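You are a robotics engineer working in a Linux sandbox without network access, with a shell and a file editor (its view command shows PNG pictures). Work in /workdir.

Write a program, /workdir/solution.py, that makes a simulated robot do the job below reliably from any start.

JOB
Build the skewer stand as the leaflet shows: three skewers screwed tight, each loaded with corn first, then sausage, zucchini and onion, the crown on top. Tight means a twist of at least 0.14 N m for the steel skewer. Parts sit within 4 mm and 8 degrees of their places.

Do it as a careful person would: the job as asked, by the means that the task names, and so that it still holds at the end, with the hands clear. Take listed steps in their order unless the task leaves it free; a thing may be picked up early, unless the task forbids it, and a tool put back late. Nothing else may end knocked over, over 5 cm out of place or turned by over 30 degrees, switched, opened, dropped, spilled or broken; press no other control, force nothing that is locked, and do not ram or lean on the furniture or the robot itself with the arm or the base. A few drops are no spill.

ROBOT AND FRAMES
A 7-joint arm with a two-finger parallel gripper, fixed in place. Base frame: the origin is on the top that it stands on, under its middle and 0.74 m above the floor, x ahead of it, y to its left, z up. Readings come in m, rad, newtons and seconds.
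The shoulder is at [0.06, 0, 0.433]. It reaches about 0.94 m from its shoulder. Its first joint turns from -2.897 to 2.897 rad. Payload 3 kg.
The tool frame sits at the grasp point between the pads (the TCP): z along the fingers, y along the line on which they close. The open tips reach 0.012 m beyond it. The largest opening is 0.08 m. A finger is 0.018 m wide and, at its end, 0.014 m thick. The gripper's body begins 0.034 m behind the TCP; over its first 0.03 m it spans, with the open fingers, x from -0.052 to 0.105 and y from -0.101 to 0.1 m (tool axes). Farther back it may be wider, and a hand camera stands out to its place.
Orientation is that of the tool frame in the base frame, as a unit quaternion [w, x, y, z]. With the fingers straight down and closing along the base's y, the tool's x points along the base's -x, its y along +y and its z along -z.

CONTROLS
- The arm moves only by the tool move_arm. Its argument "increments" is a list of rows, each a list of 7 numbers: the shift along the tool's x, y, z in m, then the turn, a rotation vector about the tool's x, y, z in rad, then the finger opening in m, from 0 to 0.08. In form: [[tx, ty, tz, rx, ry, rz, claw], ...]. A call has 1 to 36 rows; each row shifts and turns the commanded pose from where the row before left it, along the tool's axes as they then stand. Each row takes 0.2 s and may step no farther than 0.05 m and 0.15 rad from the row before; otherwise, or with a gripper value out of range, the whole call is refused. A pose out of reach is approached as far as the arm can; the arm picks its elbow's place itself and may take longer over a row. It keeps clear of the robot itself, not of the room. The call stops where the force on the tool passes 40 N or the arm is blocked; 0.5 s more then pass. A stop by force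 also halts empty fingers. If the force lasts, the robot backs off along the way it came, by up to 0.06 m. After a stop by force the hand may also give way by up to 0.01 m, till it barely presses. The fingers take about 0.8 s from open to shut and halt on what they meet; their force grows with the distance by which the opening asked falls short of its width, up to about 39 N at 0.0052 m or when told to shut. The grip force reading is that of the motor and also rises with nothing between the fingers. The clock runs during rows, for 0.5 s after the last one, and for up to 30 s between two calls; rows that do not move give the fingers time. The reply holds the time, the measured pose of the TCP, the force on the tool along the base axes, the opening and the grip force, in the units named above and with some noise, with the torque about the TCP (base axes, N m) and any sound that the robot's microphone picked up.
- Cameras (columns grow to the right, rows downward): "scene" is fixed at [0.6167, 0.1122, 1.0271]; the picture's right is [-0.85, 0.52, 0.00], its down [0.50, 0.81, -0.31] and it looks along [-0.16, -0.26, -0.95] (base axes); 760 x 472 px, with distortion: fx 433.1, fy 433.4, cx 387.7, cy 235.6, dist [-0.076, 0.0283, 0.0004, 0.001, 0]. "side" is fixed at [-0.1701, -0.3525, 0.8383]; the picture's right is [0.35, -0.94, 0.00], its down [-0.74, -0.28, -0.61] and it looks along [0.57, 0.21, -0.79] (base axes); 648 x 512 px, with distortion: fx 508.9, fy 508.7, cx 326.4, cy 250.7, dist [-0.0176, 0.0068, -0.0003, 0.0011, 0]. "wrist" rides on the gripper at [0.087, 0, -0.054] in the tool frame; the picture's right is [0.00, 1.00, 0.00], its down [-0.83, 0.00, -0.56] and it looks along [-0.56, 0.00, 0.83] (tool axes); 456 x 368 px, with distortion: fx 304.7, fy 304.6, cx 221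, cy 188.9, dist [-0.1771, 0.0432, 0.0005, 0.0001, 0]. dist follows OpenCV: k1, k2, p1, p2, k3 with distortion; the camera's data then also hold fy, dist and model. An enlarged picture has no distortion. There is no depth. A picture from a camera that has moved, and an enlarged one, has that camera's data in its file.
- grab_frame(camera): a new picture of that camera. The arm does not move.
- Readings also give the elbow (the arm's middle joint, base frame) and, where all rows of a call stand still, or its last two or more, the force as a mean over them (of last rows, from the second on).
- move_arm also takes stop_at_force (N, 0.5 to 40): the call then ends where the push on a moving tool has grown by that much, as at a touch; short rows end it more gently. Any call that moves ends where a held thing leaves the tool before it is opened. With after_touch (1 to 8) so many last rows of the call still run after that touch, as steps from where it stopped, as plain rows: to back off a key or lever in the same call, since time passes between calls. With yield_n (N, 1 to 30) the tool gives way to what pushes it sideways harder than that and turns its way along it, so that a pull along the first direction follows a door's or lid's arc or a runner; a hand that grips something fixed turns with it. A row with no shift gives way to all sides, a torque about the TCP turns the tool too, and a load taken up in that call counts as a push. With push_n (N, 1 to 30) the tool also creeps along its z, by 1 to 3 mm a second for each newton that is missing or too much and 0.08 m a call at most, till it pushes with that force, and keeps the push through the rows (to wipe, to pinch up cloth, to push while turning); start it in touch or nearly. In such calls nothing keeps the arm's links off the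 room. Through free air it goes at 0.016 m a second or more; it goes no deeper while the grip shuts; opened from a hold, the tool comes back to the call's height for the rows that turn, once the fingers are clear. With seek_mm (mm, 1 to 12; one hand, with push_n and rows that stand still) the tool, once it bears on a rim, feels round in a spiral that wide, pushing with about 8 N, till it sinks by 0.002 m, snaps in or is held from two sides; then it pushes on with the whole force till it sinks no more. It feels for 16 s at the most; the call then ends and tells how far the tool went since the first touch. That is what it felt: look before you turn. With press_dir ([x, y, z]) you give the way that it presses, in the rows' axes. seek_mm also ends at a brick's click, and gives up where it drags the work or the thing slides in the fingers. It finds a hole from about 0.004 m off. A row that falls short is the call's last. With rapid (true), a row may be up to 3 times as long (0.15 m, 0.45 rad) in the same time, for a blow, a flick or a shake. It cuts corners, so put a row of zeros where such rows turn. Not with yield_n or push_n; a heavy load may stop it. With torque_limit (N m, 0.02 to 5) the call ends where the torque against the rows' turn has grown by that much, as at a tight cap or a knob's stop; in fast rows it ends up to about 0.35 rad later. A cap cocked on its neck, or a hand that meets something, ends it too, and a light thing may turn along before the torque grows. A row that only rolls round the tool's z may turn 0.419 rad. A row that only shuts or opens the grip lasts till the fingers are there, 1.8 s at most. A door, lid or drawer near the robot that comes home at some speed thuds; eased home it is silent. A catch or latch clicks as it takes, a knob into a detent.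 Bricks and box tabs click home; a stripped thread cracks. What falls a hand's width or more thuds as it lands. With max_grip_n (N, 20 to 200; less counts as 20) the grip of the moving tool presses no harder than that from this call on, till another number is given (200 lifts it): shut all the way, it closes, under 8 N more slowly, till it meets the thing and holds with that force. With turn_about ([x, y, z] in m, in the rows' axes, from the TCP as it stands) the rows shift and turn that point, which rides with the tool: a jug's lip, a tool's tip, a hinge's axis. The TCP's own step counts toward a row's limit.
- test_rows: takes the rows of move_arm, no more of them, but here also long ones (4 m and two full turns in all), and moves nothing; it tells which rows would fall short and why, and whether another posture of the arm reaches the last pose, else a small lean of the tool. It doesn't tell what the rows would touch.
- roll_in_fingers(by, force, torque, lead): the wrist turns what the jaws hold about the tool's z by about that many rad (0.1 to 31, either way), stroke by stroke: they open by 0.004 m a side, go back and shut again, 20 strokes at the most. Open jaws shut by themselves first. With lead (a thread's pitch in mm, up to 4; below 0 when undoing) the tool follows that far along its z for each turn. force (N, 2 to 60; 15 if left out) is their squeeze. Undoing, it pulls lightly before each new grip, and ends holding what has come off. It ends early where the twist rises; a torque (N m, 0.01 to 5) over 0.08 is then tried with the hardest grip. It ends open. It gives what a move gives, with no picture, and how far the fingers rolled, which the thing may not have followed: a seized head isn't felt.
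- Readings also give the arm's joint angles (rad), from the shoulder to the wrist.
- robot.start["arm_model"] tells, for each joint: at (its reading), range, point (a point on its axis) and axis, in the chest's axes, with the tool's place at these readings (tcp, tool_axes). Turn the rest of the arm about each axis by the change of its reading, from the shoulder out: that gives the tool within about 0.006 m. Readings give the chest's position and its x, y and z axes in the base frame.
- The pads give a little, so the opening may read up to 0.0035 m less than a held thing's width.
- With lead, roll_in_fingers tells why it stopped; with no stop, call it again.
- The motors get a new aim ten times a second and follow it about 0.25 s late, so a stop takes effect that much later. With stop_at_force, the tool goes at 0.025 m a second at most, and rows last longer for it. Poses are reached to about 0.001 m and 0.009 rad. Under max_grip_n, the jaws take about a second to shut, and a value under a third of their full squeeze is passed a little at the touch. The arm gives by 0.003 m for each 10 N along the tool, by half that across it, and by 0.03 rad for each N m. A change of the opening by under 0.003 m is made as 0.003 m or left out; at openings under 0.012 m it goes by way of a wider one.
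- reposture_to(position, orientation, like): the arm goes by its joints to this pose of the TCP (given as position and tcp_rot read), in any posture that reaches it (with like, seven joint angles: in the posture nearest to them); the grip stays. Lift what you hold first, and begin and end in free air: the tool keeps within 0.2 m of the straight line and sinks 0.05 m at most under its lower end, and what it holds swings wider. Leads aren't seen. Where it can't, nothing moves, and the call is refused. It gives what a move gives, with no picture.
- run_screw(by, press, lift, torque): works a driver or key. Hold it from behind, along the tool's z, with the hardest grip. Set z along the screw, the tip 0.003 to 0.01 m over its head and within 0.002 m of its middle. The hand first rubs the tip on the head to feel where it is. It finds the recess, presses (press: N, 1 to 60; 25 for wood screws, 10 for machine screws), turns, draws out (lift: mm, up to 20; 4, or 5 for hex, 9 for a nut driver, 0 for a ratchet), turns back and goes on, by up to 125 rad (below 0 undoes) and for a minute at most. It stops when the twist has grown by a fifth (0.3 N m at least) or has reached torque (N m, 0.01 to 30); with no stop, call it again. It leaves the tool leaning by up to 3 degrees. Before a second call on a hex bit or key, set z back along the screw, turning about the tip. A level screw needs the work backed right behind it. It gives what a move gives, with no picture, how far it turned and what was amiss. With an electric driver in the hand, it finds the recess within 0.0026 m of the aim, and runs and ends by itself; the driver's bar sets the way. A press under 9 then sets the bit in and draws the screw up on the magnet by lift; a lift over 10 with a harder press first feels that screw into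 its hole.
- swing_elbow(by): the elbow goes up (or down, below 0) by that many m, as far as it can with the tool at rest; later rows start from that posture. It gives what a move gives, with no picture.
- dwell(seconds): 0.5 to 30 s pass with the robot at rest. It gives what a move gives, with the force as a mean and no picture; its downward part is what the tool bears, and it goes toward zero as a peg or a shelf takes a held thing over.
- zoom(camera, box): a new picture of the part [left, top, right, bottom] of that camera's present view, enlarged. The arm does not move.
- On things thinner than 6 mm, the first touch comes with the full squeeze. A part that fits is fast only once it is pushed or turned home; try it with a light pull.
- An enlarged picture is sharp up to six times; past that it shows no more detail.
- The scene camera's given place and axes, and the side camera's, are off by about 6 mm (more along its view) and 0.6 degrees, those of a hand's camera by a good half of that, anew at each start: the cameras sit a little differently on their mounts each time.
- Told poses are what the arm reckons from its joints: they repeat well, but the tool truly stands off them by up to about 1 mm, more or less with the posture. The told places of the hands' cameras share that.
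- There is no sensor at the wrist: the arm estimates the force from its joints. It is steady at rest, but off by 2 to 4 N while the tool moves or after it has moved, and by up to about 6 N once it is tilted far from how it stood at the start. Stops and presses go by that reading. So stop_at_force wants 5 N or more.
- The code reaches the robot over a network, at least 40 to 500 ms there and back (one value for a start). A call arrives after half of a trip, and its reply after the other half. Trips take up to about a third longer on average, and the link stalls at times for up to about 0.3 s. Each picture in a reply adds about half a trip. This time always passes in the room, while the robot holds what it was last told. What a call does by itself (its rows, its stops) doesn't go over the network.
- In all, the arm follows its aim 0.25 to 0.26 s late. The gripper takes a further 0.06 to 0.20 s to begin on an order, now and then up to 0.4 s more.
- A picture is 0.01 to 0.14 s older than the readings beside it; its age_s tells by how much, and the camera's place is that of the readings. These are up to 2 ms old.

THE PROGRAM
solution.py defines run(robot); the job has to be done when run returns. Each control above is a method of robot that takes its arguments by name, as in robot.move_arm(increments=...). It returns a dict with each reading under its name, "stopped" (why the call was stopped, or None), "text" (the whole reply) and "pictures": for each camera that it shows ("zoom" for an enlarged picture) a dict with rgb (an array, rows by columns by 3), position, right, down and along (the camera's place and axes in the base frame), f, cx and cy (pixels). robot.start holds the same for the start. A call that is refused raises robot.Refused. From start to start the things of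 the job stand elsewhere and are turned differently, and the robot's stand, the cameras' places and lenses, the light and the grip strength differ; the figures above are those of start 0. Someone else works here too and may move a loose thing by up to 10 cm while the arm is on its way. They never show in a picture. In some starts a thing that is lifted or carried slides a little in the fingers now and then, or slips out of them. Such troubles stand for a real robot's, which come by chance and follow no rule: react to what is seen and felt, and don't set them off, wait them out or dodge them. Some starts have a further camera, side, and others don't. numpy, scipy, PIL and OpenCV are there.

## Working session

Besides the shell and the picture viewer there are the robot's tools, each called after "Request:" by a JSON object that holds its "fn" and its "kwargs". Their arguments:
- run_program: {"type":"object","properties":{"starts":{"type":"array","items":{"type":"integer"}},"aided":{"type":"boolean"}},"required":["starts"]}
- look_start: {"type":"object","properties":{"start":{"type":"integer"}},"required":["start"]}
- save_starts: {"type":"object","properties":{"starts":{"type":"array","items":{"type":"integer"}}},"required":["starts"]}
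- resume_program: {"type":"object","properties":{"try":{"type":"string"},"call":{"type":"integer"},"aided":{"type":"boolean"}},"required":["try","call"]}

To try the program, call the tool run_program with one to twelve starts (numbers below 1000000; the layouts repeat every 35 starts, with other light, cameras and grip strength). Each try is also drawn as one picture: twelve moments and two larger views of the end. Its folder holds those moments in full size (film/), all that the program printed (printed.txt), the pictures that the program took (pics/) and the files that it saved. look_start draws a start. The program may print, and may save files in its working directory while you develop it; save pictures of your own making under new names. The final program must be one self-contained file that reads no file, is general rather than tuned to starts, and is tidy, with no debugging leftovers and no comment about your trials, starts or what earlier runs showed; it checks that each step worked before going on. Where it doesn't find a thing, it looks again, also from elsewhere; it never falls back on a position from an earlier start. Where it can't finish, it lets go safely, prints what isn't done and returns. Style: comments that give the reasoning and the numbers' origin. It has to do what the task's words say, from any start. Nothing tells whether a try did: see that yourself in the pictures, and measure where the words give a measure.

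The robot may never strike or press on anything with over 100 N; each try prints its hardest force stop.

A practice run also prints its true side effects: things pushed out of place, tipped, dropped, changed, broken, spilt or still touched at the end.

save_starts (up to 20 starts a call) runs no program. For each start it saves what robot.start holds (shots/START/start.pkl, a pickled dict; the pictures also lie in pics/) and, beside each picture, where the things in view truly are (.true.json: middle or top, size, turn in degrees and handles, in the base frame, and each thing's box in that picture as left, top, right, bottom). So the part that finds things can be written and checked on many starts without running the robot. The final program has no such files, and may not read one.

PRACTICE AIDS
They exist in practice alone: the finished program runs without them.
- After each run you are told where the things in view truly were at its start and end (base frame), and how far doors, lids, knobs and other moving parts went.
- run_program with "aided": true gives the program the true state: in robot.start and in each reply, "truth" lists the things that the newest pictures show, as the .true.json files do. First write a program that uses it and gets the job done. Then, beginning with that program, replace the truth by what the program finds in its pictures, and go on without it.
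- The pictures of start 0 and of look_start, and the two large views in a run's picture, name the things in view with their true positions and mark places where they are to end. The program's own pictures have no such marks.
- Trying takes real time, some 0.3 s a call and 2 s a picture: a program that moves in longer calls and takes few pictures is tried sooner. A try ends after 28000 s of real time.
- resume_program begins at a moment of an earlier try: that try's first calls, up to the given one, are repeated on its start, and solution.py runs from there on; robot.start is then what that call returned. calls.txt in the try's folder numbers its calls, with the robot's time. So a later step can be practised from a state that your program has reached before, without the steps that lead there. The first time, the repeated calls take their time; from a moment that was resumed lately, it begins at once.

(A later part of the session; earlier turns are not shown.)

```bash
cd /workdir && cat src/k_job.py
```

```text
# -------------------------------------------------------------------------------------------- the job

TRIES = 8  # for each step
LEAD = 0.001  # the thread's pitch
# A skewer is seated after three turns, and it follows the fingers to within 4 %. Much more would do
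# harm: a seated rod rolls between the pads and drags the pan along.
SPIN = 3.18 * TURN
TIGHT = 0.14  # N m, as the job asks
WRENCH_GRIP = 30  # N; on a foot that gives about 0.3 N m, and more would twist the pan round
STROKES = (1, 1, 1, 5 / 6, 4 / 6, 3 / 6)  # on a foot, as shares of the longest


class Builder(Handler):
    """The leaflet's steps. Each can be begun again after a setback."""

    def __init__(self, robot):
        super().__init__(robot)
        self.to_spin = 0.0  # how far the newest skewer has yet to be turned by its rod

    def steps(self):
        steps = {"find the parts": self.survey, "make room round the pan": self.draw_pan}
        for index in range(3):
            steps[f"screw on skewer {index + 1}"] = partial(self.screw_on, index)
            steps[f"tighten skewer {index + 1}"] = partial(self.tighten, index)
        for kind, index in product(FOODS, range(3)):
            steps[f"put {kind} on skewer {index + 1}"] = partial(self.load, kind, index)
        return {**steps, "put the crown on": partial(self.load, "crown", 2)}

    def persist(self, name, step, recover):
        """Do a step, recovering and trying again after each setback; returns whether it is done."""
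        for attempt in range(TRIES):
            try:
                if attempt:
                    recover()
                step()
                return True
            except (Setback, self.robot.Refused) as why:
                print(f"Try {attempt + 1} to {name} failed: {why}")
        return False

    def fetch(self, kind, puts):
        """Take the part of this kind that is surest and, of equals, most in the way: nearest to the pan."""
        def rank(part):
            return apart(part.spot, self.layout.pan[:3, 3]) - 2 * part.belief + 0.3 * part.misses

        self.unwind()
        self.find(kind, 1)
        parts = [part for part in self.layout.loose if part.kind == kind]
        if not parts:
            raise Setback(f"no {kind} is to be seen")
        self.take(min(parts, key=rank), puts)

    def draw_pan(self):
        """Draw the pan forward a little if it stands so near the leaflet that a foot could not be turned."""
        plans = self.layout.plan_draw(self.arm.tool)
        if plans:
            plan = self.reach_down(plans, "a stud")
            self.arm.grip(0.0)
            self.layout.pan = shifted(self.layout.pan, plan.work)
            self.way_out = backed(plan.path, plan.work, 1)
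            self.move(self.way_out[:1], stop_at_force=3 * TOUCH)
            self.arm.grip(plan.opening)
            self.withdraw()
            self.follow_pan(moved=True)

    def turning(self, index, start, angle, step=0.14, lead=0.0):
        """Poses that turn the hand clockwise about a stud, sinking by lead for each turn."""
        stud = self.layout.stud(index)
        return [stud @ pose(-lead * turned / TURN * UP, -turned * UP) @ inverse(stud) @ start
                for turned in np.linspace(0, angle, 2 + int(angle / step))[1:]]

    def set_on(self, index):
        """Set a skewer on its stud. Returns the plan for turning it, with the fingers still on its rod."""
        _, self.layout.order = self.layout.best_order(self.layout.pan)
        self.fetch("skewer", partial(self.layout.plan_strokes, index))
        plan = self.first_in_reach(self.layout.plan_strokes(index, self.held), "screw the skewer on")
        # The aim lies below the thread's start, so that a touch ends the way down.
        down = plan._replace(path=np.array([shifted(plan.path[0], -0.004 * UP), plan.path[-1]]))
        self.lower_onto(down, (THREAD_START + STUD_TOP) / 2)
        self.held, self.to_spin = None, SPIN
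        self.layout.stacks[index].append("skewer")
        return plan

    def screw_on(self, index):
        """Spin a skewer down by its rod, stroke by stroke."""
        if self.layout.stacks[index]:
            plan = self.reach_down(self.layout.plan_strokes(index), "the rod")
        else:
            plan = self.set_on(index)
        start = self.arm.tool
        self.way_out = descents(start[None], HOVER - start[2, 3])[0]
        strokes = max(1, int(np.ceil(self.to_spin / plan.work)))
        angle = self.to_spin / strokes
        # Each stroke returns the way it went, so the fingers find the rod where they left it; at
        # both ends two rows give them time. Only an upright hand turns quickly without straying.
        poses = [start, *self.turning(index, start, angle, 0.3 if tilt(start) > np.pi - 0.05 else 0.14, LEAD)]
        there, back = poses + poses[-1:] * 2, poses[::-1] + poses[:1] * 2
        rows = self.arm.rows(there + back, start, [0.0] * len(there) + [plan.opening] * len(back))
        self.arm.opening = plan.opening
        for _ in range(strokes):
            if not self.arm.send(rows, rapid=True):
                raise Setback(self.arm.reading["stopped"])
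            self.to_spin -= angle
        self.withdraw()

    def wrench(self, index, start, angle, opening):
        """Grip a skewer's foot, turn it, let go and turn back. Returns the twist at the stroke's end.

        The torque reading wanders by 0.1 N m with every move, but by only half that as the fingers
        open, so the twist is taken to be what drops then.
        """
        self.arm.grip(0.0, max_grip_n=WRENCH_GRIP)
        if abs(self.arm.reading["opening"] - 2 * FOOT_RADIUS) > 0.004:
            raise Setback("the skewer's foot is not between the fingers")
        there = self.turning(index, start, angle)
        self.move(there)
        loaded = self.arm.reading["wrist_torque"][2]
        self.arm.grip(opening)
        twist = loaded - self.arm.reading["wrist_torque"][2]
        self.move(there[-2::-1] + [start])
        return twist

    def tighten(self, index):
        """The thin rod slips before it is tight, so the last 25 degrees are turned by the foot.

        The pads bite on it only once in 30 degrees, and best in a brisk stroke. So three strokes sweep
        more than that; the others end earlier, to feel the twist in a bite. A low reading is a reason
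        to tighten again, but it is too unsure to leave the stand unfinished for it.
        """
        layout, twist = self.layout, TIGHT
        for _ in range(3):
            if twist < TIGHT / 2:  # it hardly resists, so it may not be down yet
                self.to_spin = SPIN / 2
                self.screw_on(index)
            self.unwind()
            self.follow_pan()
            if not layout.plan_tighten(index):  # the nearest loose part is in the way
                self.take(min(layout.likely(), key=lambda part: apart(part.spot, layout.pan[:3, 3])))
                self.set_down()
            plan = self.reach_down(layout.plan_tighten(index), "the foot")
            start = self.arm.tool
            twists = [self.wrench(index, start, share * plan.work, plan.opening) for share in STROKES]
            twist = np.mean(sorted(twists)[-2:])
            self.withdraw()
            self.follow_pan()
            if twist >= TIGHT + 0.03:  # the two highest of six noisy readings overstate it by so much
                return
        print(f"Skewer {index + 1} was turned till the pads slipped; the twist felt like {twist:.2f} N m.")

    def load(self, kind, index):
        """Thread a slice, or the crown, over the tips. It slides the rest of the way by its weight."""
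        layout, stack = self.layout, self.layout.stacks[index]

        def puts(held):
            return layout.plan_load(held, index, self.arm.tool)

        if kind not in stack:
            self.fetch(kind, puts)
            self.lower_onto(self.first_in_reach(puts(self.held), f"put the {kind} on"), TIPS - ABOVE)
            self.let_go()
            stack.append(kind)
            self.withdraw()
        self.arm.grip(WIDE_OPEN)
        if not self.in_place(Part(kind, layout.home(kind, index))):
            # It may only be hidden. It has gone astray if there is a loose one too many.
            self.find(kind, layout.missing(kind) + 1)
            if self.knows({kind: layout.missing(kind) + 1}):
                stack.remove(kind)
                raise Setback(f"the {kind} is not on the stand")
            print(f"The {kind} went on, but could not be seen in its place.")

    def stand_clear(self):
        """Leave the hand empty and high over the table."""
        self.get_free()
        if self.held:
            self.set_down()
        if self.layout:
            self.travel(self.aloft(0.4, 0.4))


def run(robot):
    builder = Builder(robot)
    left = builder.steps()
    try:
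        for name, step in list(left.items()):
            if not builder.persist(name, step, builder.recover):
                break
            del left[name]
    finally:
        builder.persist("take the hand away", builder.stand_clear, builder.get_free)
        print(f"Not done: {', '.join(left)}." if left else "The stand is built.")
```

```bash
cd /workdir && cat dev/trace.py && cat src/i_scout.py
```

```text
# dev only: prints what the job does, and the truth beside it when aided
import time as _time, traceback as _tb, pickle
np.set_printoptions(precision=4,suppress=True,linewidth=200)
_KIND={'corn wheel':'corn','sausage slice':'sausage','zucchini slice':'zucchini','onion slice':'onion','steel skewer':'skewer','skewer crown':'crown','skewer pan':'pan'}
class _Spy:
    def __init__(s,r): s.r=r; s.start=r.start; s.Refused=r.Refused; s.n=0; s.t=0; s.truth=r.start.get('truth')
    def __getattr__(s,name):
        f=getattr(s.r,name)
        def g(**k):
            s.n+=1
            try: o=f(**k)
            except s.Refused as e:
                _FULL.append((name,k,str(e))); raise
            s.t=o.get('time',s.t); _FULL.append((name,k,_lean(o)))
            if o.get('truth'): s.truth=o['truth']
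            _CALLS.append((s.n,s.t,name,*[o.get(k) for k in ('position','tcp_rot','joint angles','wrist_force','wrist_torque','opening','stopped','truth')]))
            heard=[l for l in o['text'].split('\n') if l.startswith('heard')]
            if o.get('stopped') or heard: _say(s,'  !',(o.get('stopped') or '').split(';')[0].replace('the force on the tool changed by as much as was asked','touch')[:150],*heard,'z',o['position'][2],'F',o['wrist_force'])
            return o
        return g
_OUT=open('trace.txt','w'); _CALLS=[]; _FULL=[]
def _lean(o): return {k:({c:{a:b for a,b in p.items() if a!='rgb'} for c,p in v.items()} if k=='pictures' else v) for k,v in o.items() if k!='truth'}
def _say(r,*a): print('%d/%.0f'%(r.n,r.t),*a,file=_OUT,flush=True)
def print(*a,_p=print,**k):
    _p(*a,**k)
    if 'file' not in k: _p('>>',*a,file=_OUT,flush=True)
def _near(r,kind,p):
    c=[t for t in (r.truth or []) if _KIND.get(t['name'])==kind]
    if not c: return ''
    t=min(c,key=lambda t:np.linalg.norm(np.array(t['centre'])-p)); return 'true-est %s tilt %s'%(((np.array(t['centre'])-p)*1e3).round(1),t['tilt'])
def _mid(kind,P): return place(P,(0.0105,0,0.017) if kind=='crown' else (0,0,(FOODS[kind].height if kind in FOODS else 0.156)/2))
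def _wrap(cls,name,after,before=None):
    f=getattr(cls,name)
    def g(self,*a,**k):
        if before: before(self,*a,**k)
        o=f(self,*a,**k)
        if after: after(self,o,*a,**k)
        return o
    setattr(cls,name,g)
_VIEWS=[]
_ri=Room.__init__
def _rinit(s,corner,leaflet,board): _ri(s,corner,leaflet,board); s.frames=(leaflet,board)
Room.__init__=_rinit
def _looked(s,v): (_VIEWS.append((s.robot.n,v.opening,dict(position=v.told[:3,3],right=v.told[:3,0],down=v.told[:3,1],along=v.told[:3,2]))),_keep(s))
_wrap(Scout,'look',_looked)
def _state(s):
    L=s.layout
    return dict(error=s.camera.error,wood=s.camera.wood,seat=s.camera.seat,room=(L.room.corner,*L.room.frames),pan=L.pan,order=L.order,stacks=[list(x) for x in L.stacks],loose=[(p.kind,p.pose,p.belief) for p in L.loose],held=s.held and (s.held.kind,s.held.pose,s.in_sight))
_STATES={}
def _keep(s):
    if s.layout: _STATES[s.robot.n]=_state(s)
def _surveyed(s,o):
    _say(s.robot,'surveyed; seat',(s.camera.error[:3,3]*1e3).round(1),'pan',s.layout.pan[:2,3],_near(s.robot,'pan',place(s.layout.pan,(0.0117,0,0.013))),{k:[round(float(p.belief),1) for p in s.layout.loose if p.kind==k] for k in NEEDED})
_wrap(Scout,'survey',_surveyed)
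_wrap(Scout,'locate',lambda s,o,part,views:(len(views)>1 or not o) and _say(s.robot,'  locate',len(views),part.kind,o,part.spot.round(3),'tilt %.0f'%np.degrees(tilt(part.pose)),_near(s.robot,part.kind,_mid(part.kind,part.pose))))
_wrap(Handler,'close_in',lambda s,p,part,*a:_say(s.robot,'  plan gap %.0f lean %.2f r %.2f twist %.0f q3 %.2f'%(p.gap*1e3,np.pi-tilt(p.path[0]),apart(part.spot,SHOULDER),np.degrees(polar(p.path[0])[3]),s.arm.reading['joint angles'][2])))
def _cg(s,view):
    _keep(s); P=view.tool@s.held.pose; now=s.measure_held(view,s.in_sight,0.002); d=inverse(s.in_sight)@now.pose
    _say(s.robot,'  held o',s.arm.reading['opening'],'ref-est',((s.in_sight-s.held.pose)[:3,3]*1e3).round(1),'now-ref',((now.pose-s.in_sight)[:3,3]*1e3).round(1),'%.1f deg s%.2f'%(np.degrees(np.linalg.norm(rotation_vector(d))),now.support),_near(s.robot,s.held.kind,_mid(s.held.kind,P)))
_wrap(Handler,'check_grip',None,_cg)
_wrap(Scout,'locate_pan',lambda s,o,v:apart(s._pan[:3,3],s.layout.pan[:3,3])>0.0006 and _say(s.robot,'  pan moved',((s.layout.pan-s._pan)[:2,3]*1e3).round(1),'%.2f deg'%np.degrees(rotation_vector(s.layout.pan@inverse(s._pan))[2])),lambda s,v:setattr(s,'_pan',s.layout.pan))
_wrap(Scout,'follow_pan',lambda s,o,**k:_say(s.robot,'  follow_pan',((s.layout.pan-s._pan0)[:2,3]*1e3).round(1),'%.2f deg'%np.degrees(rotation_vector(s.layout.pan@inverse(s._pan0))[2]),_near(s.robot,'pan',place(s.layout.pan,(0.0117,0,0.013)))),lambda s,**k:setattr(s,'_pan0',s.layout.pan))
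def _st(a,o,point,target): a._aim=(point,target); a._off=(place(a.tool,point)-target)[:2]
_wrap(Arm,'steer',_st)
_wrap(Arm,'sink',lambda a,o,*x,**k:k and hasattr(a,'_off') and _say(a.robot,'  sink off',(a._off*1e3).round(1),'->',((place(a.tool,a._aim[0])-a._aim[1])[:2]*1e3).round(1),'z %.4f'%place(a.tool,a._aim[0])[2]))
_wrap(Arm,'swing_to',None,lambda a,g:a.robot.n>40 and _say(a.robot,'  reposture from',np.round(a.reading['joint angles'],2)))
for _n in ('screw_on','tighten','load','set_down'):
    _wrap(Builder,_n,None,lambda s,*a,_n=_n:(_keep(s),_say(s.robot,_n.upper(),*a)))
def _tr(s,index,*a): _say(s.robot,'  skewer',[(t['centre'][2],t['yaw'],t['tilt']) for t in (s.robot.truth or []) if t['name']=='steel skewer' and apart(t['centre'],s.layout.stud(index)[:3,3])<0.02])
_wrap(Builder,'screw_on',lambda s,o,i:_tr(s,i)); _wrap(Builder,'tighten',lambda s,o,i:(_tr(s,i),))
_wrap(Builder,'wrench',lambda s,o,*a:_say(s.robot,'  twist %.2f'%o,_CALLS[-4][8]))
_wrap(Scout,'in_place',lambda s,o,part:_say(s.robot,'  in_place',o,'looks',sum(v[0]>s._n0 for v in _VIEWS),_near(s.robot,part.kind,_mid(part.kind,part.pose))),lambda s,p:setattr(s,'_n0',s.robot.n))
def _sw(a):
    out=unit(Posture(a.tool[None]).wrist[0]-SHOULDER); left,e=unit(np.cross(UP,out)),a.reading['elbow']-SHOULDER
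    return np.arctan2(e@left,e@np.cross(out,left))
_wrap(Arm,'lift_elbow',lambda a,o:abs(a._s[0])>0.2 and _say(a.robot,'  elbow %.2f -> %.2f q3 %.2f'%(a._s[0],_sw(a),a.reading['joint angles'][2]),((a.tool-a._s[1])[:3,3]*1e3).round(1)),lambda a:setattr(a,'_s',(_sw(a),a.tool)))
_wrap(Planner,'best_pull',lambda s,o,part,like:print('pull',part.kind,o))
_wrap(Planner,'plan_draw',lambda s,o,like:o and print('draw',o[0].work,o[0].gap))
_run=run
def run(robot):
    spy=_Spy(robot); t0=_time.time()
    try: _run(spy)
    except Exception: print(_tb.format_exc())
    finally:
        _say(spy,'END real %.0f cpu %.0f'%(_time.time()-t0,_time.process_time())); pickle.dump((_STATES,_VIEWS,_CALLS),open('states.pkl','wb')); pickle.dump((_lean(robot.start),_FULL),open('full.pkl','wb'))
_wrap(Scout,'examine',lambda s,o,kind,m:_say(s.robot,'  examine',kind,m.round(3),o and (o.spot.round(3),'tilt %.0f'%np.degrees(tilt(o.pose)),_near(s.robot,kind,_mid(kind,o.pose)))))
_FALLEN=[]
def _fell(s,f): _FALLEN.append((_state(s),f.kind,f.pose)); pickle.dump(_FALLEN,open('fallen.pkl','wb'))
_wrap(Handler,'stand_up',None,_fell)
_wrap(Handler,'reach_down',lambda s,p,plans,what:'fallen' in what and _say(s.robot,'  pick up gap %.0f lean %.2f later %.2f'%(p.gap*1e3,np.pi-tilt(p.path[0]),np.pi-tilt(p.work))))
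_wrap(Handler,'threaded',lambda s,o,*a:o and print('threaded itself'))
_wrap(Planner,'plan_pinch',lambda s,o,part,like:_say(s.robot,'  pinch plans',len(best_first(o)),'r %.3f'%apart(part.spot,s.pan[:3,3]),'tilt %.0f'%np.degrees(tilt(part.pose))) if hasattr(s,'robot') else print('pinch plans',len(best_first(o)),'r %.3f z %.3f'%(apart(_mid(part.kind,part.pose),s.pan[:3,3]),_mid(part.kind,part.pose)[2]),'tilt %.0f'%np.degrees(tilt(part.pose))))


# ------------------------------------------------------------------------------------- finding things

# How far the hand camera may sit from its told place, by the robot's description; most along its view.
SEAT_DOUBT = np.array([0.003, 0.003, 0.007, 0.006, 0.006, 0.006])


class Setback(Exception):
    """A step went wrong in a way that another try may mend."""


class Scout:
    """Finds the room, the pan and the parts, and keeps track of them."""

    def __init__(self, robot):
        self.robot, self.arm, self.camera = robot, Arm(robot), Camera(robot.start)
        self.layout, self.held, self.surveyed = None, None, False
        self.way_out = []  # poses from the present work up to where the hand may travel
        self.mirages = []  # places where the fingers found nothing of a part that seemed to lie there

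    def look(self):
        picture = self.robot.grab_frame(camera="wrist")["pictures"]["wrist"]
        return View(picture, self.camera, self.arm.reading["opening"])

    def move(self, poses, **options):
        if not self.arm.follow(list(poses), **options):
            if self.layout:
                self.layout.bumps.append(self.arm.tool)
            raise Setback(self.arm.reading["stopped"])

    def route_to(self, goal):
        return self.layout.route(self.arm.tool, goal, self.arm.reading["opening"], self.held)

    def travel(self, goal):
        route = self.route_to(goal)
        if route.gap < LEAST:
            raise Setback("there is no clear way")
        self.move(route.path, rest=2)
        self.arm.lift_elbow()

    def withdraw(self):
        """Go up by the way that was planned, from its nearest pose on."""
        way, self.way_out = list(self.way_out), []
        if way:
            nearest = np.argmin([np.linalg.norm(tool[:3, 3] - self.arm.tool[:3, 3]) for tool in way])
            self.move(way[min(nearest + 1, len(way) - 1):])

    def aloft(self, radius, height):
        """An easy, upright pose at the hand's present bearing."""
        now = polar(self.arm.tool)
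        return from_polar(now.bearing, radius, height, np.clip(now.twist, -0.5, 1.0))

    def unwind(self):
        """Turn a wound arm back, so high that it may sink by 0.05 on the way, as its description says.

        Where the robot finds no way to, it does farther out, where the upper arm stands upright.
        """
        height = 0.42 if self.held else 0.36
        for goal in (self.aloft(0.4, height), self.aloft(0.53, height)):
            if self.arm.winding > 1.0 and self.layout.gaps(goal[None, None], WIDE_OPEN)[0] > ENOUGH:
                self.travel(goal)
                with suppress(self.robot.Refused):
                    self.arm.swing_to(goal)

    def survey(self):
        """Look all round from high up, where nothing stands, then closer where needed."""
        self.camera = Camera(self.robot.start)
        start = polar(self.arm.tool)
        self.move(arc(self.arm.tool, from_polar(start.bearing, 0.36, 0.42, start.twist)))
        views = []
        for angle in np.linspace(1, -1, 7) * np.copysign(TURN / 4, start.bearing):
            self.arm.swing_to(from_polar(angle, 0.35, 0.48, 0, lean_y=0.33))
            views.append(self.look())
        self.camera.wood = wood_colour(views)
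        self.layout = Planner(find_room(views))
        self.find_pan(views)
        around = self.circle_pan(HOVER)
        self.fit_pan(around, SEAT_DOUBT)
        views += around
        self.layout.room = find_room(views)  # better, now that the camera's seat is known
        for view in views:
            self.notice(view)
        list(self.search(NEEDED))
        # With all tall parts known, the hand can go low. Views from two heights fix the seat's depth.
        self.fit_pan(around + self.circle_pan(0.1), SEAT_DOUBT)
        self.camera.doubt, self.surveyed = 0.002, True

    def looks_at(self, points):
        """A view of each of these places that can be seen, and each from somewhere else."""
        eyes = []
        for point in points:
            tool = self.layout.vantage(point, eyes)
            self.unwind()
            if tool is not None and self.layout.route(self.arm.tool, tool, WIDE_OPEN, self.held).gap > LEAST:
                self.travel(tool)
                view = self.look()
                eyes.append(view.eye)
                yield view

    def looks_round(self, first=()):
        """Views of some places and then of the whole table, twice over. Each covers about 0.4 by 0.5."""
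        room = self.layout.room
        grid = place(room.corner, list(product((0.15, 0.4, 0.65), (0.15, 0.45, 0.72), [0.0])))
        start = first[0] if first else room.corner[:3, 3]
        return self.looks_at([*first, *sorted(grid[room.distance(grid) > 0], key=partial(apart, start))] * 2)

    def find_pan(self, views):
        """Find the pan roughly: in these views, or else by looking round."""
        for batch in chain([views], ([view] for view in self.looks_round())):
            found = [one for view in batch for one in spot(view, "pan", *view.footprint(), least=0.4)
                     if self.layout.room.shows(view.eye, one.pose[:3, 3], 0.05)]
            if found:
                self.layout.pan = max(found, key=lambda one: one.score).pose
                return
        raise Setback("the pan is nowhere to be seen")

    def circle_pan(self, height, count=4, bare=True):
        """Views of the pan from up to four sides; bare ones leave out what stands on it."""
        middle, now = self.layout.pan[:3, 3], polar(self.arm.tool).twist
        radius = max(apart(middle, SHOULDER), 0.33)  # the arm cannot hold the hand upright any nearer
        twists = sorted((-1.0, 0.3, 1.6, 2.9), key=lambda twist: abs(twist - now))[:count]
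        views = []
        for twist in sorted(twists, reverse=bool(now > np.mean(twists))):
            path = descents(from_polar(bearing(middle), radius, height, twist)[None], max(HOVER - height, 0))
            if self.layout.gaps(path, WIDE_OPEN, self.held)[0] > ENOUGH:
                self.travel(path[0, -1])
                self.way_out = path[0]
                self.move(path[0, :1], rest=2)
                views.append(self.hide_known(self.look()) if bare else self.look())
                self.withdraw()
        return views

    def fit_pan(self, views, seat_doubt=FIXED):
        """Measure the pan in several views. The camera's true seat is the one with which they agree."""
        if not views:
            raise Setback("the hand cannot get over the pan")
        pan = self.layout.pan
        for shift, reach, share in ((0.004, 0.015, 1), (0.0013, 0.003, 0.6)):
            doubt = (shift, shift, 0, 0, 0, 10 * shift)  # the handle's end lies 0.1 from the middle
            pan, support, _ = fit(pan_shape, pan, views, doubt, reach, share * seat_doubt)
        if support < 0.65:
            raise Setback("the pan is not where it was")
        self.layout.pan = pan

    def follow_pan(self, moved=False):
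        """The pan is loose: measure it anew after work on it, and search for it if it has gone."""
        height = HOVER + (GRIPS[self.held.kind].height if self.held else 0)
        if not moved:
            views = self.circle_pan(height, 2)
            with suppress(Setback):
                self.fit_pan(views)
                return
        self.find_pan([self.look()])
        self.fit_pan(self.circle_pan(height))

    def locate_pan(self, view):
        """Measure the pan anew in a view taken from where the hand is about to work."""
        self.hide_known(view)
        found = likelier(*(fit(pan_shape, self.layout.pan, [view], (shift, shift, 0, 0, 0, turn), 3 * shift)
                           for shift, turn in ((0.001, 0.005), (0.003, 0.03))))
        if found.count < 40:  # less than a quarter of its outline is in sight
            return
        if found.support < 0.6:
            raise Setback("the pan is not where it was")
        self.layout.pan = found.pose

    def watch_pan(self, view):
        """The hand must not go down beside a stand that someone has moved."""
        middle = self.layout.pan[:3, 3]
        found = spot(view, "pan", middle, 0.22, least=0.5)
        if found and apart(found[0].pose[:3, 3], middle) > 0.015:
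            raise Setback("the pan is not where it was")

    def hide_known(self, view, also=()):
        """Leave what stands on the pan, what the hand holds and some other parts out of a view."""
        held = [Part(self.held.kind, view.tool @ self.held.pose)] if self.held else []
        for part in [*self.layout.built(), *held, *also]:
            hide_part(view, part.kind, part.pose)
        return view

    def plain_sight(self, view, part):
        """Whether a view must show a part, if that is where it is thought to be."""
        top = place(part.pose, top_of(part.kind) * UP)
        steep = unit(view.eye - top) @ part.pose[:3, 2] > 0.75
        whole = view.tones(circle(0.028, 0, 12, top)).seen.all()
        return steep and whole and self.layout.room.in_line(view.eye, top)

    def plausible(self, view, kind, top):
        """Whether a loose part can be where a view shows the like of its top."""
        room = self.layout.room
        ring = any(apart(top, crown.spot) < STUD_CIRCLE + 0.008 for crown in self.sure_of("crown"))
        if kind == "skewer" and (ring or room.past_board(top) < BOARD_FRINGE):
            return False  # the crown's rings and the board's corners look like a foot
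        return room.shows(view.eye, top) and apart(top, self.layout.pan[:3, 3]) > PAN_RADIUS

    def notice(self, view):
        """Bring the list of loose parts up to date with a view; a near one counts more than a far one."""
        self.hide_known(view)
        found = [(kind, one) for kind in NEEDED for one in spot(view, kind, *view.footprint())]
        confirmed = []
        # The corn's pale core looks like a zucchini, so corn wins where both are seen in one place.
        for kind, one in sorted(found, key=lambda entry: (entry[0] != "corn", -entry[1].score)):
            top = place(one.pose, top_of(kind) * UP)
            if self.plausible(view, kind, top) and all(apart(top, other.spot) >= 0.02 for other in confirmed):
                there = [part for part in self.layout.loose if apart(part.spot, top) < 0.02]
                corn = [part for part in there if (part.kind, kind) == ("corn", "zucchini")]
                confirmed += corn or [self.credit(kind, one, np.linalg.norm(view.eye - top), there)]
        for part in self.layout.loose:
            if part not in confirmed and self.plain_sight(view, part):
                part.belief -= SURE * ramp(np.linalg.norm(view.eye - part.spot), 0.7, 0.35)
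        self.layout.loose = [part for part in self.layout.loose if part.belief > 0]

    def credit(self, kind, sighting, distance, there):
        """Count a sighting for a part of its kind, and against the others thought to be there."""
        part = next((part for part in there if part.kind == kind), None)
        if part is None:
            part = Part(kind, sighting.pose, 0.0)
            self.layout.loose.append(part)
        moved = distance < 0.4 and apart(part.spot, sighting.pose[:3, 3]) > 0.008
        if distance < part.seen_from or moved:
            part.pose, part.seen_from = self.layout.room.rests(kind, sighting.pose)[0], distance
        gain = 1.5 * (sighting.score - 0.3) * ramp(distance, 1.1, 0.4)
        for other in {part, *there}:
            other.belief = min(1.0, other.belief + (gain if other is part else -gain))
        return part

    def sure_of(self, kind):
        return [part for part in self.layout.loose if part.kind == kind and part.belief >= SURE]

    def ready(self, kind):
        """The sure parts of a kind, but for those that the hand has twice come for in vain."""
        return [part for part in self.sure_of(kind) if part.misses < 2]

    def knows(self, wanted):
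        return all(len(self.ready(kind)) >= count for kind, count in wanted.items())

    def search(self, wanted, first=()):
        """Look round till so many loose parts of each kind are known; yields the views."""
        doubtful = [part.spot for part in self.layout.likely() if part.kind in wanted and part.belief < SURE]
        views = self.looks_round([*first, *doubtful])
        while not self.knows(wanted) and (view := next(views, None)):
            self.notice(view)
            yield view

    def search_fallen(self, kind, count, first):
        """Search till so many loose parts of a kind are known, or return the first that is found down.

        The search may take such a one for upright, so all that it newly finds is examined too. A place
        where the fingers have twice found nothing is passed over.
        """
        cleared = [part.spot for part in self.ready(kind)]
        cleared += [one for one, other in combinations(self.mirages, 2) if apart(one, other) < 0.03]
        for view in self.search({kind: count}, first):
            if kind == "crown":  # it is too wide and low to topple
                continue
            self.hide_known(view, [part for part in self.layout.loose if part.belief >= SURE])
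            upright = [part.spot + top_of(kind) / 2 * UP for part in self.sure_of(kind)]
            askew = [] if self.knows({kind: count}) else spot_askew(view, kind, self.layout.room)
            for middle in upright + askew:
                if all(apart(middle, other) > 0.03 for other in cleared):
                    cleared.append(middle)
                    if fallen := self.examine(kind, middle):
                        return fallen
        return None

    def examine(self, kind, middle):
        """The part of this kind that three views show about here, unless it stands ready to be taken."""
        views = list(self.looks_at([middle] * 3))
        for view in views:
            self.notice(view)
        if len(views) < 2:
            return None
        here = [part for part in self.sure_of(kind) if apart(part.spot, middle) < 0.03]
        others = [part for part in self.layout.loose if part.belief >= SURE and part not in here]
        frame = fallen_pose(kind, middle, [self.hide_known(view, others) for view in views], self.layout.room)
        upright = frame is not None and tilt(frame) < 0.35  # on the board's edge a slice leans by 0.25
        if upright and set(here) & set(self.ready(kind)):
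            return None
        self.layout.loose = [part for part in self.layout.loose if part not in here]
        return None if frame is None else Part(kind, frame)

    def locate(self, part, views):
        """Measure a part's pose exactly; returns whether the last view bears it out."""
        room, shape = self.layout.room, SHAPES[part.kind]
        rise, lean = (0.002, 0.08) if part.kind in FOODS else (0, 0)  # a slice may be propped up
        yaw = 0.05 if part.kind == "crown" else 0
        top = pose(place(part.pose, top_of(part.kind) * UP), part.pose[:3, :3])
        found = max((fit(shape, guess, views, (0.003, 0.003, rise, lean, lean, yaw), 0.01)
                     for guess in [*room.rests(part.kind, top), part.pose]), key=lambda one: one.support)
        if tilt(found.pose) < 0.07:  # then it lies flat, and its height is known
            found = fit(shape, room.flat(found.pose), views, (0.0015, 0.0015, 0, 0, 0, yaw / 4), 0.003)
        last = fit(shape, found.pose, views[-1:], FIXED, 0.0)
        if last.support < 0.33 or last.count < 24:
            return False
        part.pose, part.seen_from = found.pose, 0.0
        return True

    def in_place(self, part):
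        """Whether a part on the stand is seen within the job's 0.004 of its place, from any side."""
        def seen(view):
            found = fit(SHAPES[part.kind], part.pose, [view], (0.0006, 0.0006, 0.004, 0.02, 0.02, 0), 0.004)
            if part.kind == "crown":  # the holes under its rings would pass for them, so its knob must show
                knob = view.tones(place(found.pose, circle(0.006, KNOB_TOP)))
                shows = found.support > 0.5 and red(knob).mean() > 0.5
            else:
                shows = found.support > 0.6
            return shows and found.count >= 24 and abs(found.pose - part.pose)[2, 3] < 0.004

        return seen(self.look()) or any(map(seen, self.circle_pan(HOVER + 0.03, bare=False)))
```

```bash
cd /workdir && cat src/j_hand.py && sed -n 1,60p src/h_plan.py
```

```text
# ------------------------------------------------------------------------------------- handling parts

FOOD_GRIP, FULL_GRIP = 20, 200  # N; the gentlest that the robot offers, and no limit
# A hole leaves 0.001 of play. Where a part catches on a rim, it is tried again on two rings round the
# aim (tool axes). The camera is least sure along x, so that comes first.
PECKS = [np.zeros(3), *circle(0.0011, 0, 6)[[0, 3, 1, 4, 2, 5]],
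         *circle(0.0022, 0, 10)[[0, 5, 1, 6, 9, 4, 2, 7, 8, 3]]]


def squared(kind, frame):
    """A part's pose in tool axes once the flat pads have closed on it."""
    height, axis = GRIPS[kind].height, unit(frame[:3, 2] * [1, 0, 1])
    turn = pose(turn=np.cross(frame[:3, 2], axis)) @ frame
    return pose(place(frame, height * UP) * [1, 0, 1] - height * axis, turn[:3, :3])


class Handler(Scout):
    """Takes parts, watches them in the fingers, and lets them go."""

    def __init__(self, robot):
        super().__init__(robot)
        self.in_sight = None  # the held part's pose as the camera measured it last
        self.width = None  # how wide it is between the fingers

    def first_in_reach(self, plans, what):
        for plan in plans[:4]:
            route = self.route_to(plan.path[-1])
            if route.gap > LEAST and self.arm.reaches([*route.path, *plan.path[::-1]]):
                return plan
        raise Setback(f"there is no way to {what}")

    def in_vain(self, part, plan, why):
        """Note a failed try, so that the next goes for another part or comes from another side."""
        part.misses += 1
        self.layout.bumps.append(plan.path[0])
        return Setback(f"the {part.kind} {why}")

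    def come_over(self, goal, opening):
        """Travel to where the empty hand is to go down. There, a wound arm would swing its forearm aside."""
        self.arm.opening = opening
        self.travel(goal)
        if self.arm.winding > 1.2:
            self.unwind()
            self.travel(goal)

    def reach_down(self, plans, what):
        """Put the open fingers round something, by the best of these plans. Returns that one."""
        plan = self.first_in_reach(plans, f"grip {what}")
        self.come_over(plan.path[-1], plan.opening)
        self.way_out = plan.path
        self.move(plan.path[::-1], stop_at_force=TOUCH + 2)  # a long way, on which the reading wanders more
        return plan

    def close_in(self, part, planner):
        """Bring the open fingers to just before a part, looking on the way. Returns the plan.

        One view cannot tell a slice that is propped up from one that lies flat a little farther off,
        so the earlier views count too when the hand has to come anew.
        """
        views, part.seen_from = [], np.inf  # the first look outweighs all that were taken in passing
        for _ in range(4):
            plans = planner()
            part.misses += not plans
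            plan, planned = self.first_in_reach(plans, f"reach the {part.kind}"), part.pose
            self.come_over(plan.path[-1], WIDE_OPEN)
            views.append(self.look())
            self.notice(views[-1])
            self.watch_pan(views[-1])
            if part not in self.layout.loose or part.belief < SURE:
                raise self.in_vain(part, plan, "is not where it was")
            self.locate(part, views[-3:])
            plan, planned = self.layout.adapted(plan, planned, part), part.pose
            if plan is None:
                continue
            self.way_out, self.arm.opening = plan.path, plan.opening
            self.move(plan.path[:1:-1], rest=2)
            views.append(self.look())
            if not self.locate(part, views[-3:]):
                raise self.in_vain(part, plan, "does not look as it should")
            plan = self.layout.adapted(plan, planned, part)
            if plan is not None:
                self.way_out = plan.path
                return plan
            self.withdraw()
        raise Setback(f"the {part.kind} cannot be approached")

    def make_room(self, part):
        """Pull a slice to a better place, if it lies where the hand would hardly get round it."""
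        plans = [] if part.misses else self.layout.plan_take(part, self.arm.tool)
        if any(plan.gap > ENOUGH / 2 for plan in plans):
            return
        pull = self.layout.best_pull(part, self.arm.tool)
        if pull is None:
            return
        plan = self.close_in(part, lambda: self.layout.plan_drag(part, pull, self.arm.tool))
        self.move([shifted(plan.path[0], 0.005 * UP)], stop_at_force=TOUCH)
        self.arm.sink(0.009, gently=0.009)
        self.move(self.arm.tool @ plan.work[1:], push_n=TOUCH, stop_at_force=3 * TOUCH)
        part.pose, part.seen_from = shifted(part.pose, pull), np.inf
        self.way_out = descents(self.arm.tool[None], 0.1)[0]
        self.withdraw()

    def take(self, part, puts=None):
        """Pick up an upright part; puts is as for Planner.plan_take."""
        if part.kind in FOODS:
            self.make_room(part)
        plan = self.close_in(part, lambda: self.layout.plan_take(part, self.arm.tool, puts))
        if not self.arm.follow(list(plan.path[1::-1]), stop_at_force=TOUCH):
            raise self.in_vain(part, plan, "lies where the hand meets something")
        self.grasp(Part(part.kind, squared(part.kind, inverse(self.arm.tool) @ part.pose)))
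        self.in_sight = self.measure_held(self.look(), self.held.pose, 0.002).pose
        if not self.gripping():
            self.let_go()
            raise self.in_vain(part, plan, "is not between the fingers")
        self.layout.loose.remove(part)
        self.withdraw()

    def grasp(self, held):
        self.arm.grip(0.0, max_grip_n=FOOD_GRIP if held.kind in FOODS else FULL_GRIP)
        self.held, self.width = held, GRIPS[held.kind].width

    def gripping(self):
        """Whether the opening fits the held part; by the robot's description the pads give by 0.0035."""
        return -0.004 < self.arm.reading["opening"] - self.width < 0.003

    def measure_held(self, view, guess, reach):
        """The held part's pose in tool axes. A skewer shows only a circle, so only where its foot is."""
        doubt = np.array([0.5, 0.5, 0.5, 12, 12, 12]) * reach
        doubt[{"skewer": 2, "crown": 6}.get(self.held.kind, 5):] = 0
        found = fit(SHAPES[self.held.kind], view.tool @ guess, [view], doubt, reach)
        return found._replace(pose=inverse(view.tool) @ found.pose)

    def check_grip(self, view):
        """Compare the held part with how it looked when it was gripped, and follow it if it has slid."""
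        kind = self.held.kind
        if not self.gripping():
            raise Setback(f"the {kind} has slipped")
        now = likelier(*(self.measure_held(view, self.in_sight, reach) for reach in (0.002, 0.008)))
        ring = circle(0.015, top_of(kind), 8)
        before, after = (view.pixels(place(view.tool @ frame, ring)) for frame in (self.in_sight, now.pose))
        pixel = np.linalg.norm(place(view.tool, now.pose[:3, 3]) - view.eye) / view.focal[0]
        slide = np.linalg.norm(after - before, axis=1).mean() * pixel
        if now.support < (0.48 if kind in FOODS else 0.3) or slide > 0.002:  # steel shows few edges
            raise Setback(f"the {kind} has slid in the fingers")
        if slide > 0.0007:  # less is within the error of the measurement
            self.held.pose = squared(kind, now.pose @ inverse(self.in_sight) @ self.held.pose)
            self.in_sight = now.pose

    def let_go(self):
        self.arm.grip(min(GRIPS[self.held.kind].width + RELEASE, WIDE_OPEN))
        self.held = None

    def set_down(self):
        """Stand the held part on a free, level place. It is in doubt till it is seen there."""
        held, layout, plans = self.held, self.layout, []
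        entry = HOVER - inverse(held.pose)[2, 3]
        turns = headings(12)[:4] if held.kind == "crown" else [pose()]
        for where in layout.free_places(held.kind, self.arm.tool[:3, 3])[:60:2]:
            for turn in turns:
                plans += layout.plan_put(held, pose(where) @ turn, entry, self.arm.tool)
            if any(plan.gap > ENOUGH for plan in plans):
                break
        plan = self.first_in_reach(best_first(plans), f"set the {held.kind} down")
        self.travel(plan.path[-1])
        self.way_out = plan.path
        # It may have slid in the fingers, so the last 0.02, and 0.008 beyond, are felt out.
        if self.arm.sink(entry - 0.012):
            self.arm.sink(0.028, gently=0.028)
        layout.loose.append(Part(held.kind, layout.room.flat(self.arm.tool @ held.pose), 0.9 * SURE))
        self.let_go()
        self.withdraw()

    def stand_up(self, fallen):
        """Pick up a part that has fallen over, or into the pan, and stand it on the table."""
        self.layout.loose = [part for part in self.layout.loose if apart(part.spot, fallen.spot) > 0.03]
        plan = self.reach_down(self.layout.plan_pick_up(fallen, self.arm.tool), f"the fallen {fallen.kind}")
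        if fallen.kind == "skewer" and tilt(fallen.pose) > 0.35:
            # The camera tells a rod's height only to 0.005, so the fingertips feel their way down past it.
            depth = apart(place(inverse(fallen.pose), self.arm.tool[:3, 3]), (0, 0)) + 0.004
            if not self.arm.sink(depth, gently=depth):
                self.move([shifted(self.arm.tool, 0.001 * UP)])
        self.grasp(Part(fallen.kind, plan.work))
        if fallen.kind in FOODS:  # it may be held askew or by its faces
            self.width = max(self.arm.reading["opening"], top_of(fallen.kind))
        if not self.gripping():
            self.mirages.append(fallen.spot)
            raise Setback(f"the fallen {fallen.kind} is not between the fingers")
        self.move([shifted(self.arm.tool, (STUD_TOP - SEATED) * UP)])  # it may have landed on a stud
        self.withdraw()
        self.set_down()

    def find(self, kind, count, first=()):
        """Search till so many loose parts of a kind stand ready; one that is down may take two moves."""
        for _ in range(3):
            self.arm.opening = WIDE_OPEN
            fallen = self.search_fallen(kind, count, first)
            if fallen is None:
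                return
            self.stand_up(fallen)
            first = ()

    def lower_onto(self, plan, deep_enough):
        """Line the held part up by eye and lower it along a plan, till its underside is deep enough."""
        on_pan = inverse(self.layout.pan) @ plan.path[0] @ self.held.pose
        bottom, top = plan.path[[0, -1], 2, 3]
        self.travel(plan.path[-1])
        self.way_out = descents(plan.path[:1], max(top, HOVER) - bottom)[0]
        for aside in PECKS:
            view = self.look()
            self.check_grip(view)
            self.locate_pan(view)
            goal = self.layout.pan @ on_pan @ inverse(self.held.pose)
            goal = shifted(goal, goal[:3, :3] @ aside * [1, 1, 0])
            self.arm.steer(self.held.spot, place(goal, self.held.spot))
            self.arm.sink(self.arm.tool[2, 3] - goal[2, 3], gently=2.5 * ABOVE)
            if self.gripping() and place(self.arm.tool, self.held.spot)[2] < deep_enough:
                return
            # It caught. Come down to the next look as to the first, so that the joints' play is the same.
            self.move([shifted(goal, (top - bottom + over) * UP) for over in (0.003, 0)], rest=1)
        raise Setback(f"the {self.held.kind} does not go on")

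    def get_free(self):
        """Open the fingers unless they hold a loose part, and get the hand up."""
        if self.held and not self.gripping():
            self.let_go()
        elif not self.held and self.arm.reading["grip_force"] > 5:
            self.arm.grip(min(self.arm.reading["opening"] + RELEASE, WIDE_OPEN))
        self.withdraw()

    def threaded(self, kind, below):
        """Whether a part that slipped out right over a tip has found its own way on; it then counts."""
        for index in (2, 1, 0):  # the crown counts to the last stack
            stack, home = self.layout.stacks[index], self.layout.home(kind, index)
            if stack and len(stack) == list(NEEDED).index(kind) and apart(home[:3, 3], below) < 0.03:
                self.arm.grip(WIDE_OPEN)
                self.follow_pan()
                if self.in_place(Part(kind, self.layout.home(kind, index))):
                    stack.append(kind)
                return kind in stack
        return False

    def recover(self):
        """After a setback: get the hand up and empty, and find out where things are now."""
        held, below = self.held, self.arm.tool[:3, 3] * [1, 1, 0]
        self.get_free()
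        if not self.surveyed:
            return
        if not held:
            self.notice(self.look())
        elif not self.held and not self.threaded(held.kind, below):  # it has slipped out
            self.find(held.kind, self.layout.missing(held.kind), [below])
        self.unwind()
        self.follow_pan()
        if self.held:
            self.set_down()


# ------------------------------------------------------------------------------------------- planning

NEEDED = {"skewer": 3, **{kind: 3 for kind in FOODS}, "crown": 1}
SEATED, THREAD_START = 0.014, 0.017  # underside of a skewer that is screwed home, or only set on
TIPS = SEATED + SKEWER_LENGTH
LEVELS = dict(zip(NEEDED, np.cumsum([SEATED, FOOT_HEIGHT, *(food.height for food in FOODS.values())])))
HOVER = 0.21  # with the TCP this high, the fingers pass 0.028 over the tips
NEAR = 0.045  # the last look is taken this far before a grip, with the part just clear of the fingers
ABOVE = 0.008  # a held part is lined up this far over what it goes on
RELEASE = 0.012  # the fingers open this much wider than a part to let it go
ENOUGH, LEAST = 0.012, 0.002  # a gap that covers all errors of a plan, and the least that is tried
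ROOMY = 0.025  # the gap to keep in travelling, where the arm cuts corners
REGRIP = 0.008  # what it costs, weighed as lost gap, to set a part down and take it anew
SURE = 0.6  # belief in a part: one close look at a real one gives about this, a false one far less

# Height of the TCP over a part's underside, and the width held there. Round a slice the fingertips
# stay 0.004 over the table; a skewer's tip stays 0.014 short of the hand's body.
Grip = namedtuple("Grip", "height width")
GRIPS = {"skewer": Grip(0.136, 2 * ROD_RADIUS), "crown": Grip(0.025, 2 * KNOB_RADIUS),
         **{kind: Grip(0.016, 2 * food.radius) for kind, food in FOODS.items()}}

# A plan's path runs from its goal back up. Its work is the turn, pull or pose that goes with it.
Plan = namedtuple("Plan", "merit gap path opening work", defaults=[None])
Route = namedtuple("Route", "gap path")


def headings(count):
    """So many even turns about the vertical."""
    return np.array([pose(turn=k * TURN / count * UP) for k in range(count)])


YAWS, THIRDS = headings(48), headings(3)


class Part:
    """A part and its pose: in the base frame, or in tool axes while it is held."""

    def __init__(self, kind, frame, belief=1.0):
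        self.kind, self.pose, self.belief = kind, frame, belief
        self.seen_from = np.inf  # the distance of the look that gave the pose
        self.misses = 0  # how often the hand has come for it in vain

    @property
    def spot(self):
        return self.pose[:3, 3]


def grip_at(height, pitch):
    """The hand on a part's axis, in that part's axes; with a pitch above 0 it leans away from its camera."""
    return pose(height * UP) @ FINGERS_DOWN @ pose(turn=(0, pitch, 0))


def backed(tools, directions, distance):
    result = np.array(tools)
    result[..., :3, 3] += directions * distance
    return result
```

```bash
cd /workdir && grep -n "sausage" runs/077_start174/trace.txt | head -40; sed -n '/^4[3-9][0-9]\//p' runs/077_start174/trace.txt | head -50; grep -n "class Layout" -A25 src/h_plan.py; grep -n "class Camera" -A25 src/c_view.py; grep -n "class Arm" -A20 src/g_arm.py
```

```text
3:57/86 surveyed; seat [ 0.4 -3.2 -6.2] pan [0.3311 0.119 ] true-est [0.7 0.3 0. ] tilt 0 {'skewer': [1.0, 1.0, 1.0], 'corn': [1.0, 1.0, 1.0, 0.1], 'sausage': [1.0, 1.0, 1.0], 'zucchini': [1.0, 0.6, 1.0], 'onion': [1.0, 1.0, 1.0, 0.0], 'crown': [1.0, 0.1]}
89:399/818 LOAD sausage 0
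90:404/828   locate 2 sausage True [ 0.458 -0.041  0.   ] tilt 0 true-est [ 0.3 -0.6  0. ] tilt 0
96:437/873 LOAD sausage 1
97:442/882   locate 2 sausage False [0.702 0.313 0.   ] tilt 4 true-est [-33.4  80.1  -0. ] tilt 0
98:>> Try 1 to put sausage on skewer 2 failed: the sausage does not look as it should
100:452/895 LOAD sausage 1
101:>> pull sausage None
102:>> Try 2 to put sausage on skewer 2 failed: there is no way to reach the sausage
104:461/935 LOAD sausage 1
105:>> pull sausage None
106:>> Try 3 to put sausage on skewer 2 failed: there is no way to reach the sausage
108:470/974 LOAD sausage 1
109:>> pull sausage [ 0.0161 -0.0886  0.    ]
111:>> Try 4 to put sausage on skewer 2 failed: there is no way to reach the sausage
113:483/1006 LOAD sausage 1
114:>> pull sausage None
115:>> Try 5 to put sausage on skewer 2 failed: there is no way to reach the sausage
117:492/1045 LOAD sausage 1
118:>> pull sausage None
119:>> Try 6 to put sausage on skewer 2 failed: there is no way to reach the sausage
121:501/1084 LOAD sausage 1
122:>> pull sausage [-0.0128 -0.0586  0.    ]
123:>> Try 7 to put sausage on skewer 2 failed: there is no way to reach the sausage
125:513/1116 LOAD sausage 1
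126:>> pull sausage None
127:>> Try 8 to put sausage on skewer 2 failed: there is no way to reach the sausage
128:>> Not done: put sausage on skewer 2, put sausage on skewer 3, put zucchini on skewer 1, put zucchini on skewer 2, put zucchini on skewer 3, put onion on skewer 1, put onion on skewer 2, put onion on skewer 3, put the crown on.
437/873   in_place True looks 5 true-est [1.  0.6 0. ] tilt 0
437/873 LOAD sausage 1
442/882   locate 2 sausage False [0.702 0.313 0.   ] tilt 4 true-est [-33.4  80.1  -0. ] tilt 0
452/895   follow_pan [0.1 0.1] 0.10 deg true-est [1.  0.6 0. ] tilt 0
452/895 LOAD sausage 1
461/935   follow_pan [-0.2  0.1] 0.00 deg true-est [1.1 0.5 0. ] tilt 0
461/935 LOAD sausage 1
470/974   follow_pan [-0.  0.] -0.00 deg true-est [1.2 0.5 0. ] tilt 0
470/974 LOAD sausage 1
473/994   elbow 0.40 -> 0.18 q3 -0.25 [ 0.2 -0.2  0.4]
483/1006   follow_pan [-0.1 -0.4] 0.02 deg true-est [1.3 0.8 0. ] tilt 0
483/1006 LOAD sausage 1
492/1045   follow_pan [-0.1  0.1] -0.01 deg true-est [1.3 0.8 0. ] tilt 0
492/1045 LOAD sausage 1
97:class Layout:
98-    """What is known to be where, and how much room that leaves the arm."""
99-
100-    def __init__(self, room, pan=None, loose=()):
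101-        self.room, self.pan, self.loose = room, pan, list(loose)
102-        self.order = (0, 1, 2)  # the studs in the order of work, in thirds of a turn from the far one
103-        self.stacks = [[], [], []]  # the kinds on each stud, bottom first; the crown counts to the last
104-        self.bumps = []  # tool poses at which the arm met something that no plan foresaw
105-
106-    def stud(self, index, height=0.0):
107-        return self.pan @ pose(STUD_CIRCLE * level(np.pi + self.order[index] * TURN / 3) + height * UP)
108-
109-    def home(self, kind, index):
110-        """Where a part belongs on the stand."""
111-        if kind == "crown":
112-            return self.pan @ pose(LEVELS[kind] * UP, np.pi * UP)
113-        return self.stud(index, LEVELS[kind])
114-
115-    def built(self, without=None):
116-        """The parts on the stand, but for those on the stud of that number."""
117-        return [Part(kind, self.home(kind, index))
118-                for index, stack in enumerate(self.stacks) if index != without for kind in stack]
119-
120-    def missing(self, kind):
121-        return NEEDED[kind] - sum(stack.count(kind) for stack in self.stacks)
122-
13:class Camera:
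14-    """What all pictures of the hand camera share: its seat on the hand and its colour cast."""
15-
16-    def __init__(self, start):
17-        tool = pose(start["position"], np.transpose(start["arm_model"]["tool_axes"]))
18-        self.seat = inverse(tool) @ told_pose(start["pictures"]["wrist"])
19-        self.error = np.eye(4)  # from the told seat to the true one
20-        self.doubt = 0.005  # how far it may still be off; at first as the robot's description says
21-        self.wood = np.zeros(2)  # warmth and pinkness of the table
22-
23-
24-class View:
25-    """One picture of the hand camera, read by points in the base frame."""
26-
27-    def __init__(self, picture, camera, opening):
28-        self.camera, self.opening = camera, opening
29-        self.told = told_pose(picture)
30-        self.tool = self.told @ inverse(camera.seat)
31-        self.focal = np.array([picture["f"], picture.get("fy", picture["f"])])
32-        self.middle = np.array([picture["cx"], picture["cy"]])
33-        self.distortion = picture.get("dist", (0, 0, 0, 0, 0))
34-        self.rgb = cv2.GaussianBlur(picture["rgb"].astype(np.float32), (0, 0), 0.7)  # against the grain
35-        self.open = np.zeros(self.rgb.shape[:2], np.uint8)
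36-        self.open[2:-2, 2:-2] = 1
37-        for side in (-1, 1):
38-            self.hide(place(self.tool, self.finger(side)))
48:class Arm:
49-    """Moves are worked out from the measured pose, so that errors do not add up."""
50-
51-    def __init__(self, robot):
52-        self.robot, self.reading = robot, robot.start
53-        self.opening = min(robot.start["opening"], WIDE_OPEN)  # what the next rows ask of the fingers
54-
55-    @property
56-    def tool(self):
57-        w, x, y, z = self.reading["tcp_rot"]
58-        return pose(self.reading["position"], Rotation.from_quat([x, y, z, w]).as_matrix())
59-
60-    def rows(self, poses, start=None, openings=None):
61-        """The robot rounds each row to four decimals, so each row makes up for those before it."""
62-        reached, rows = self.tool if start is None else start, []
63-        for goal, opening in zip(poses, openings or repeat(self.opening)):
64-            step = inverse(reached) @ goal
65-            row = np.r_[step[:3, 3], rotation_vector(step), opening].round(4)
66-            reached = reached @ pose(row[:3], row[3:6])
67-            rows.append(row.tolist())
68-        return rows
```

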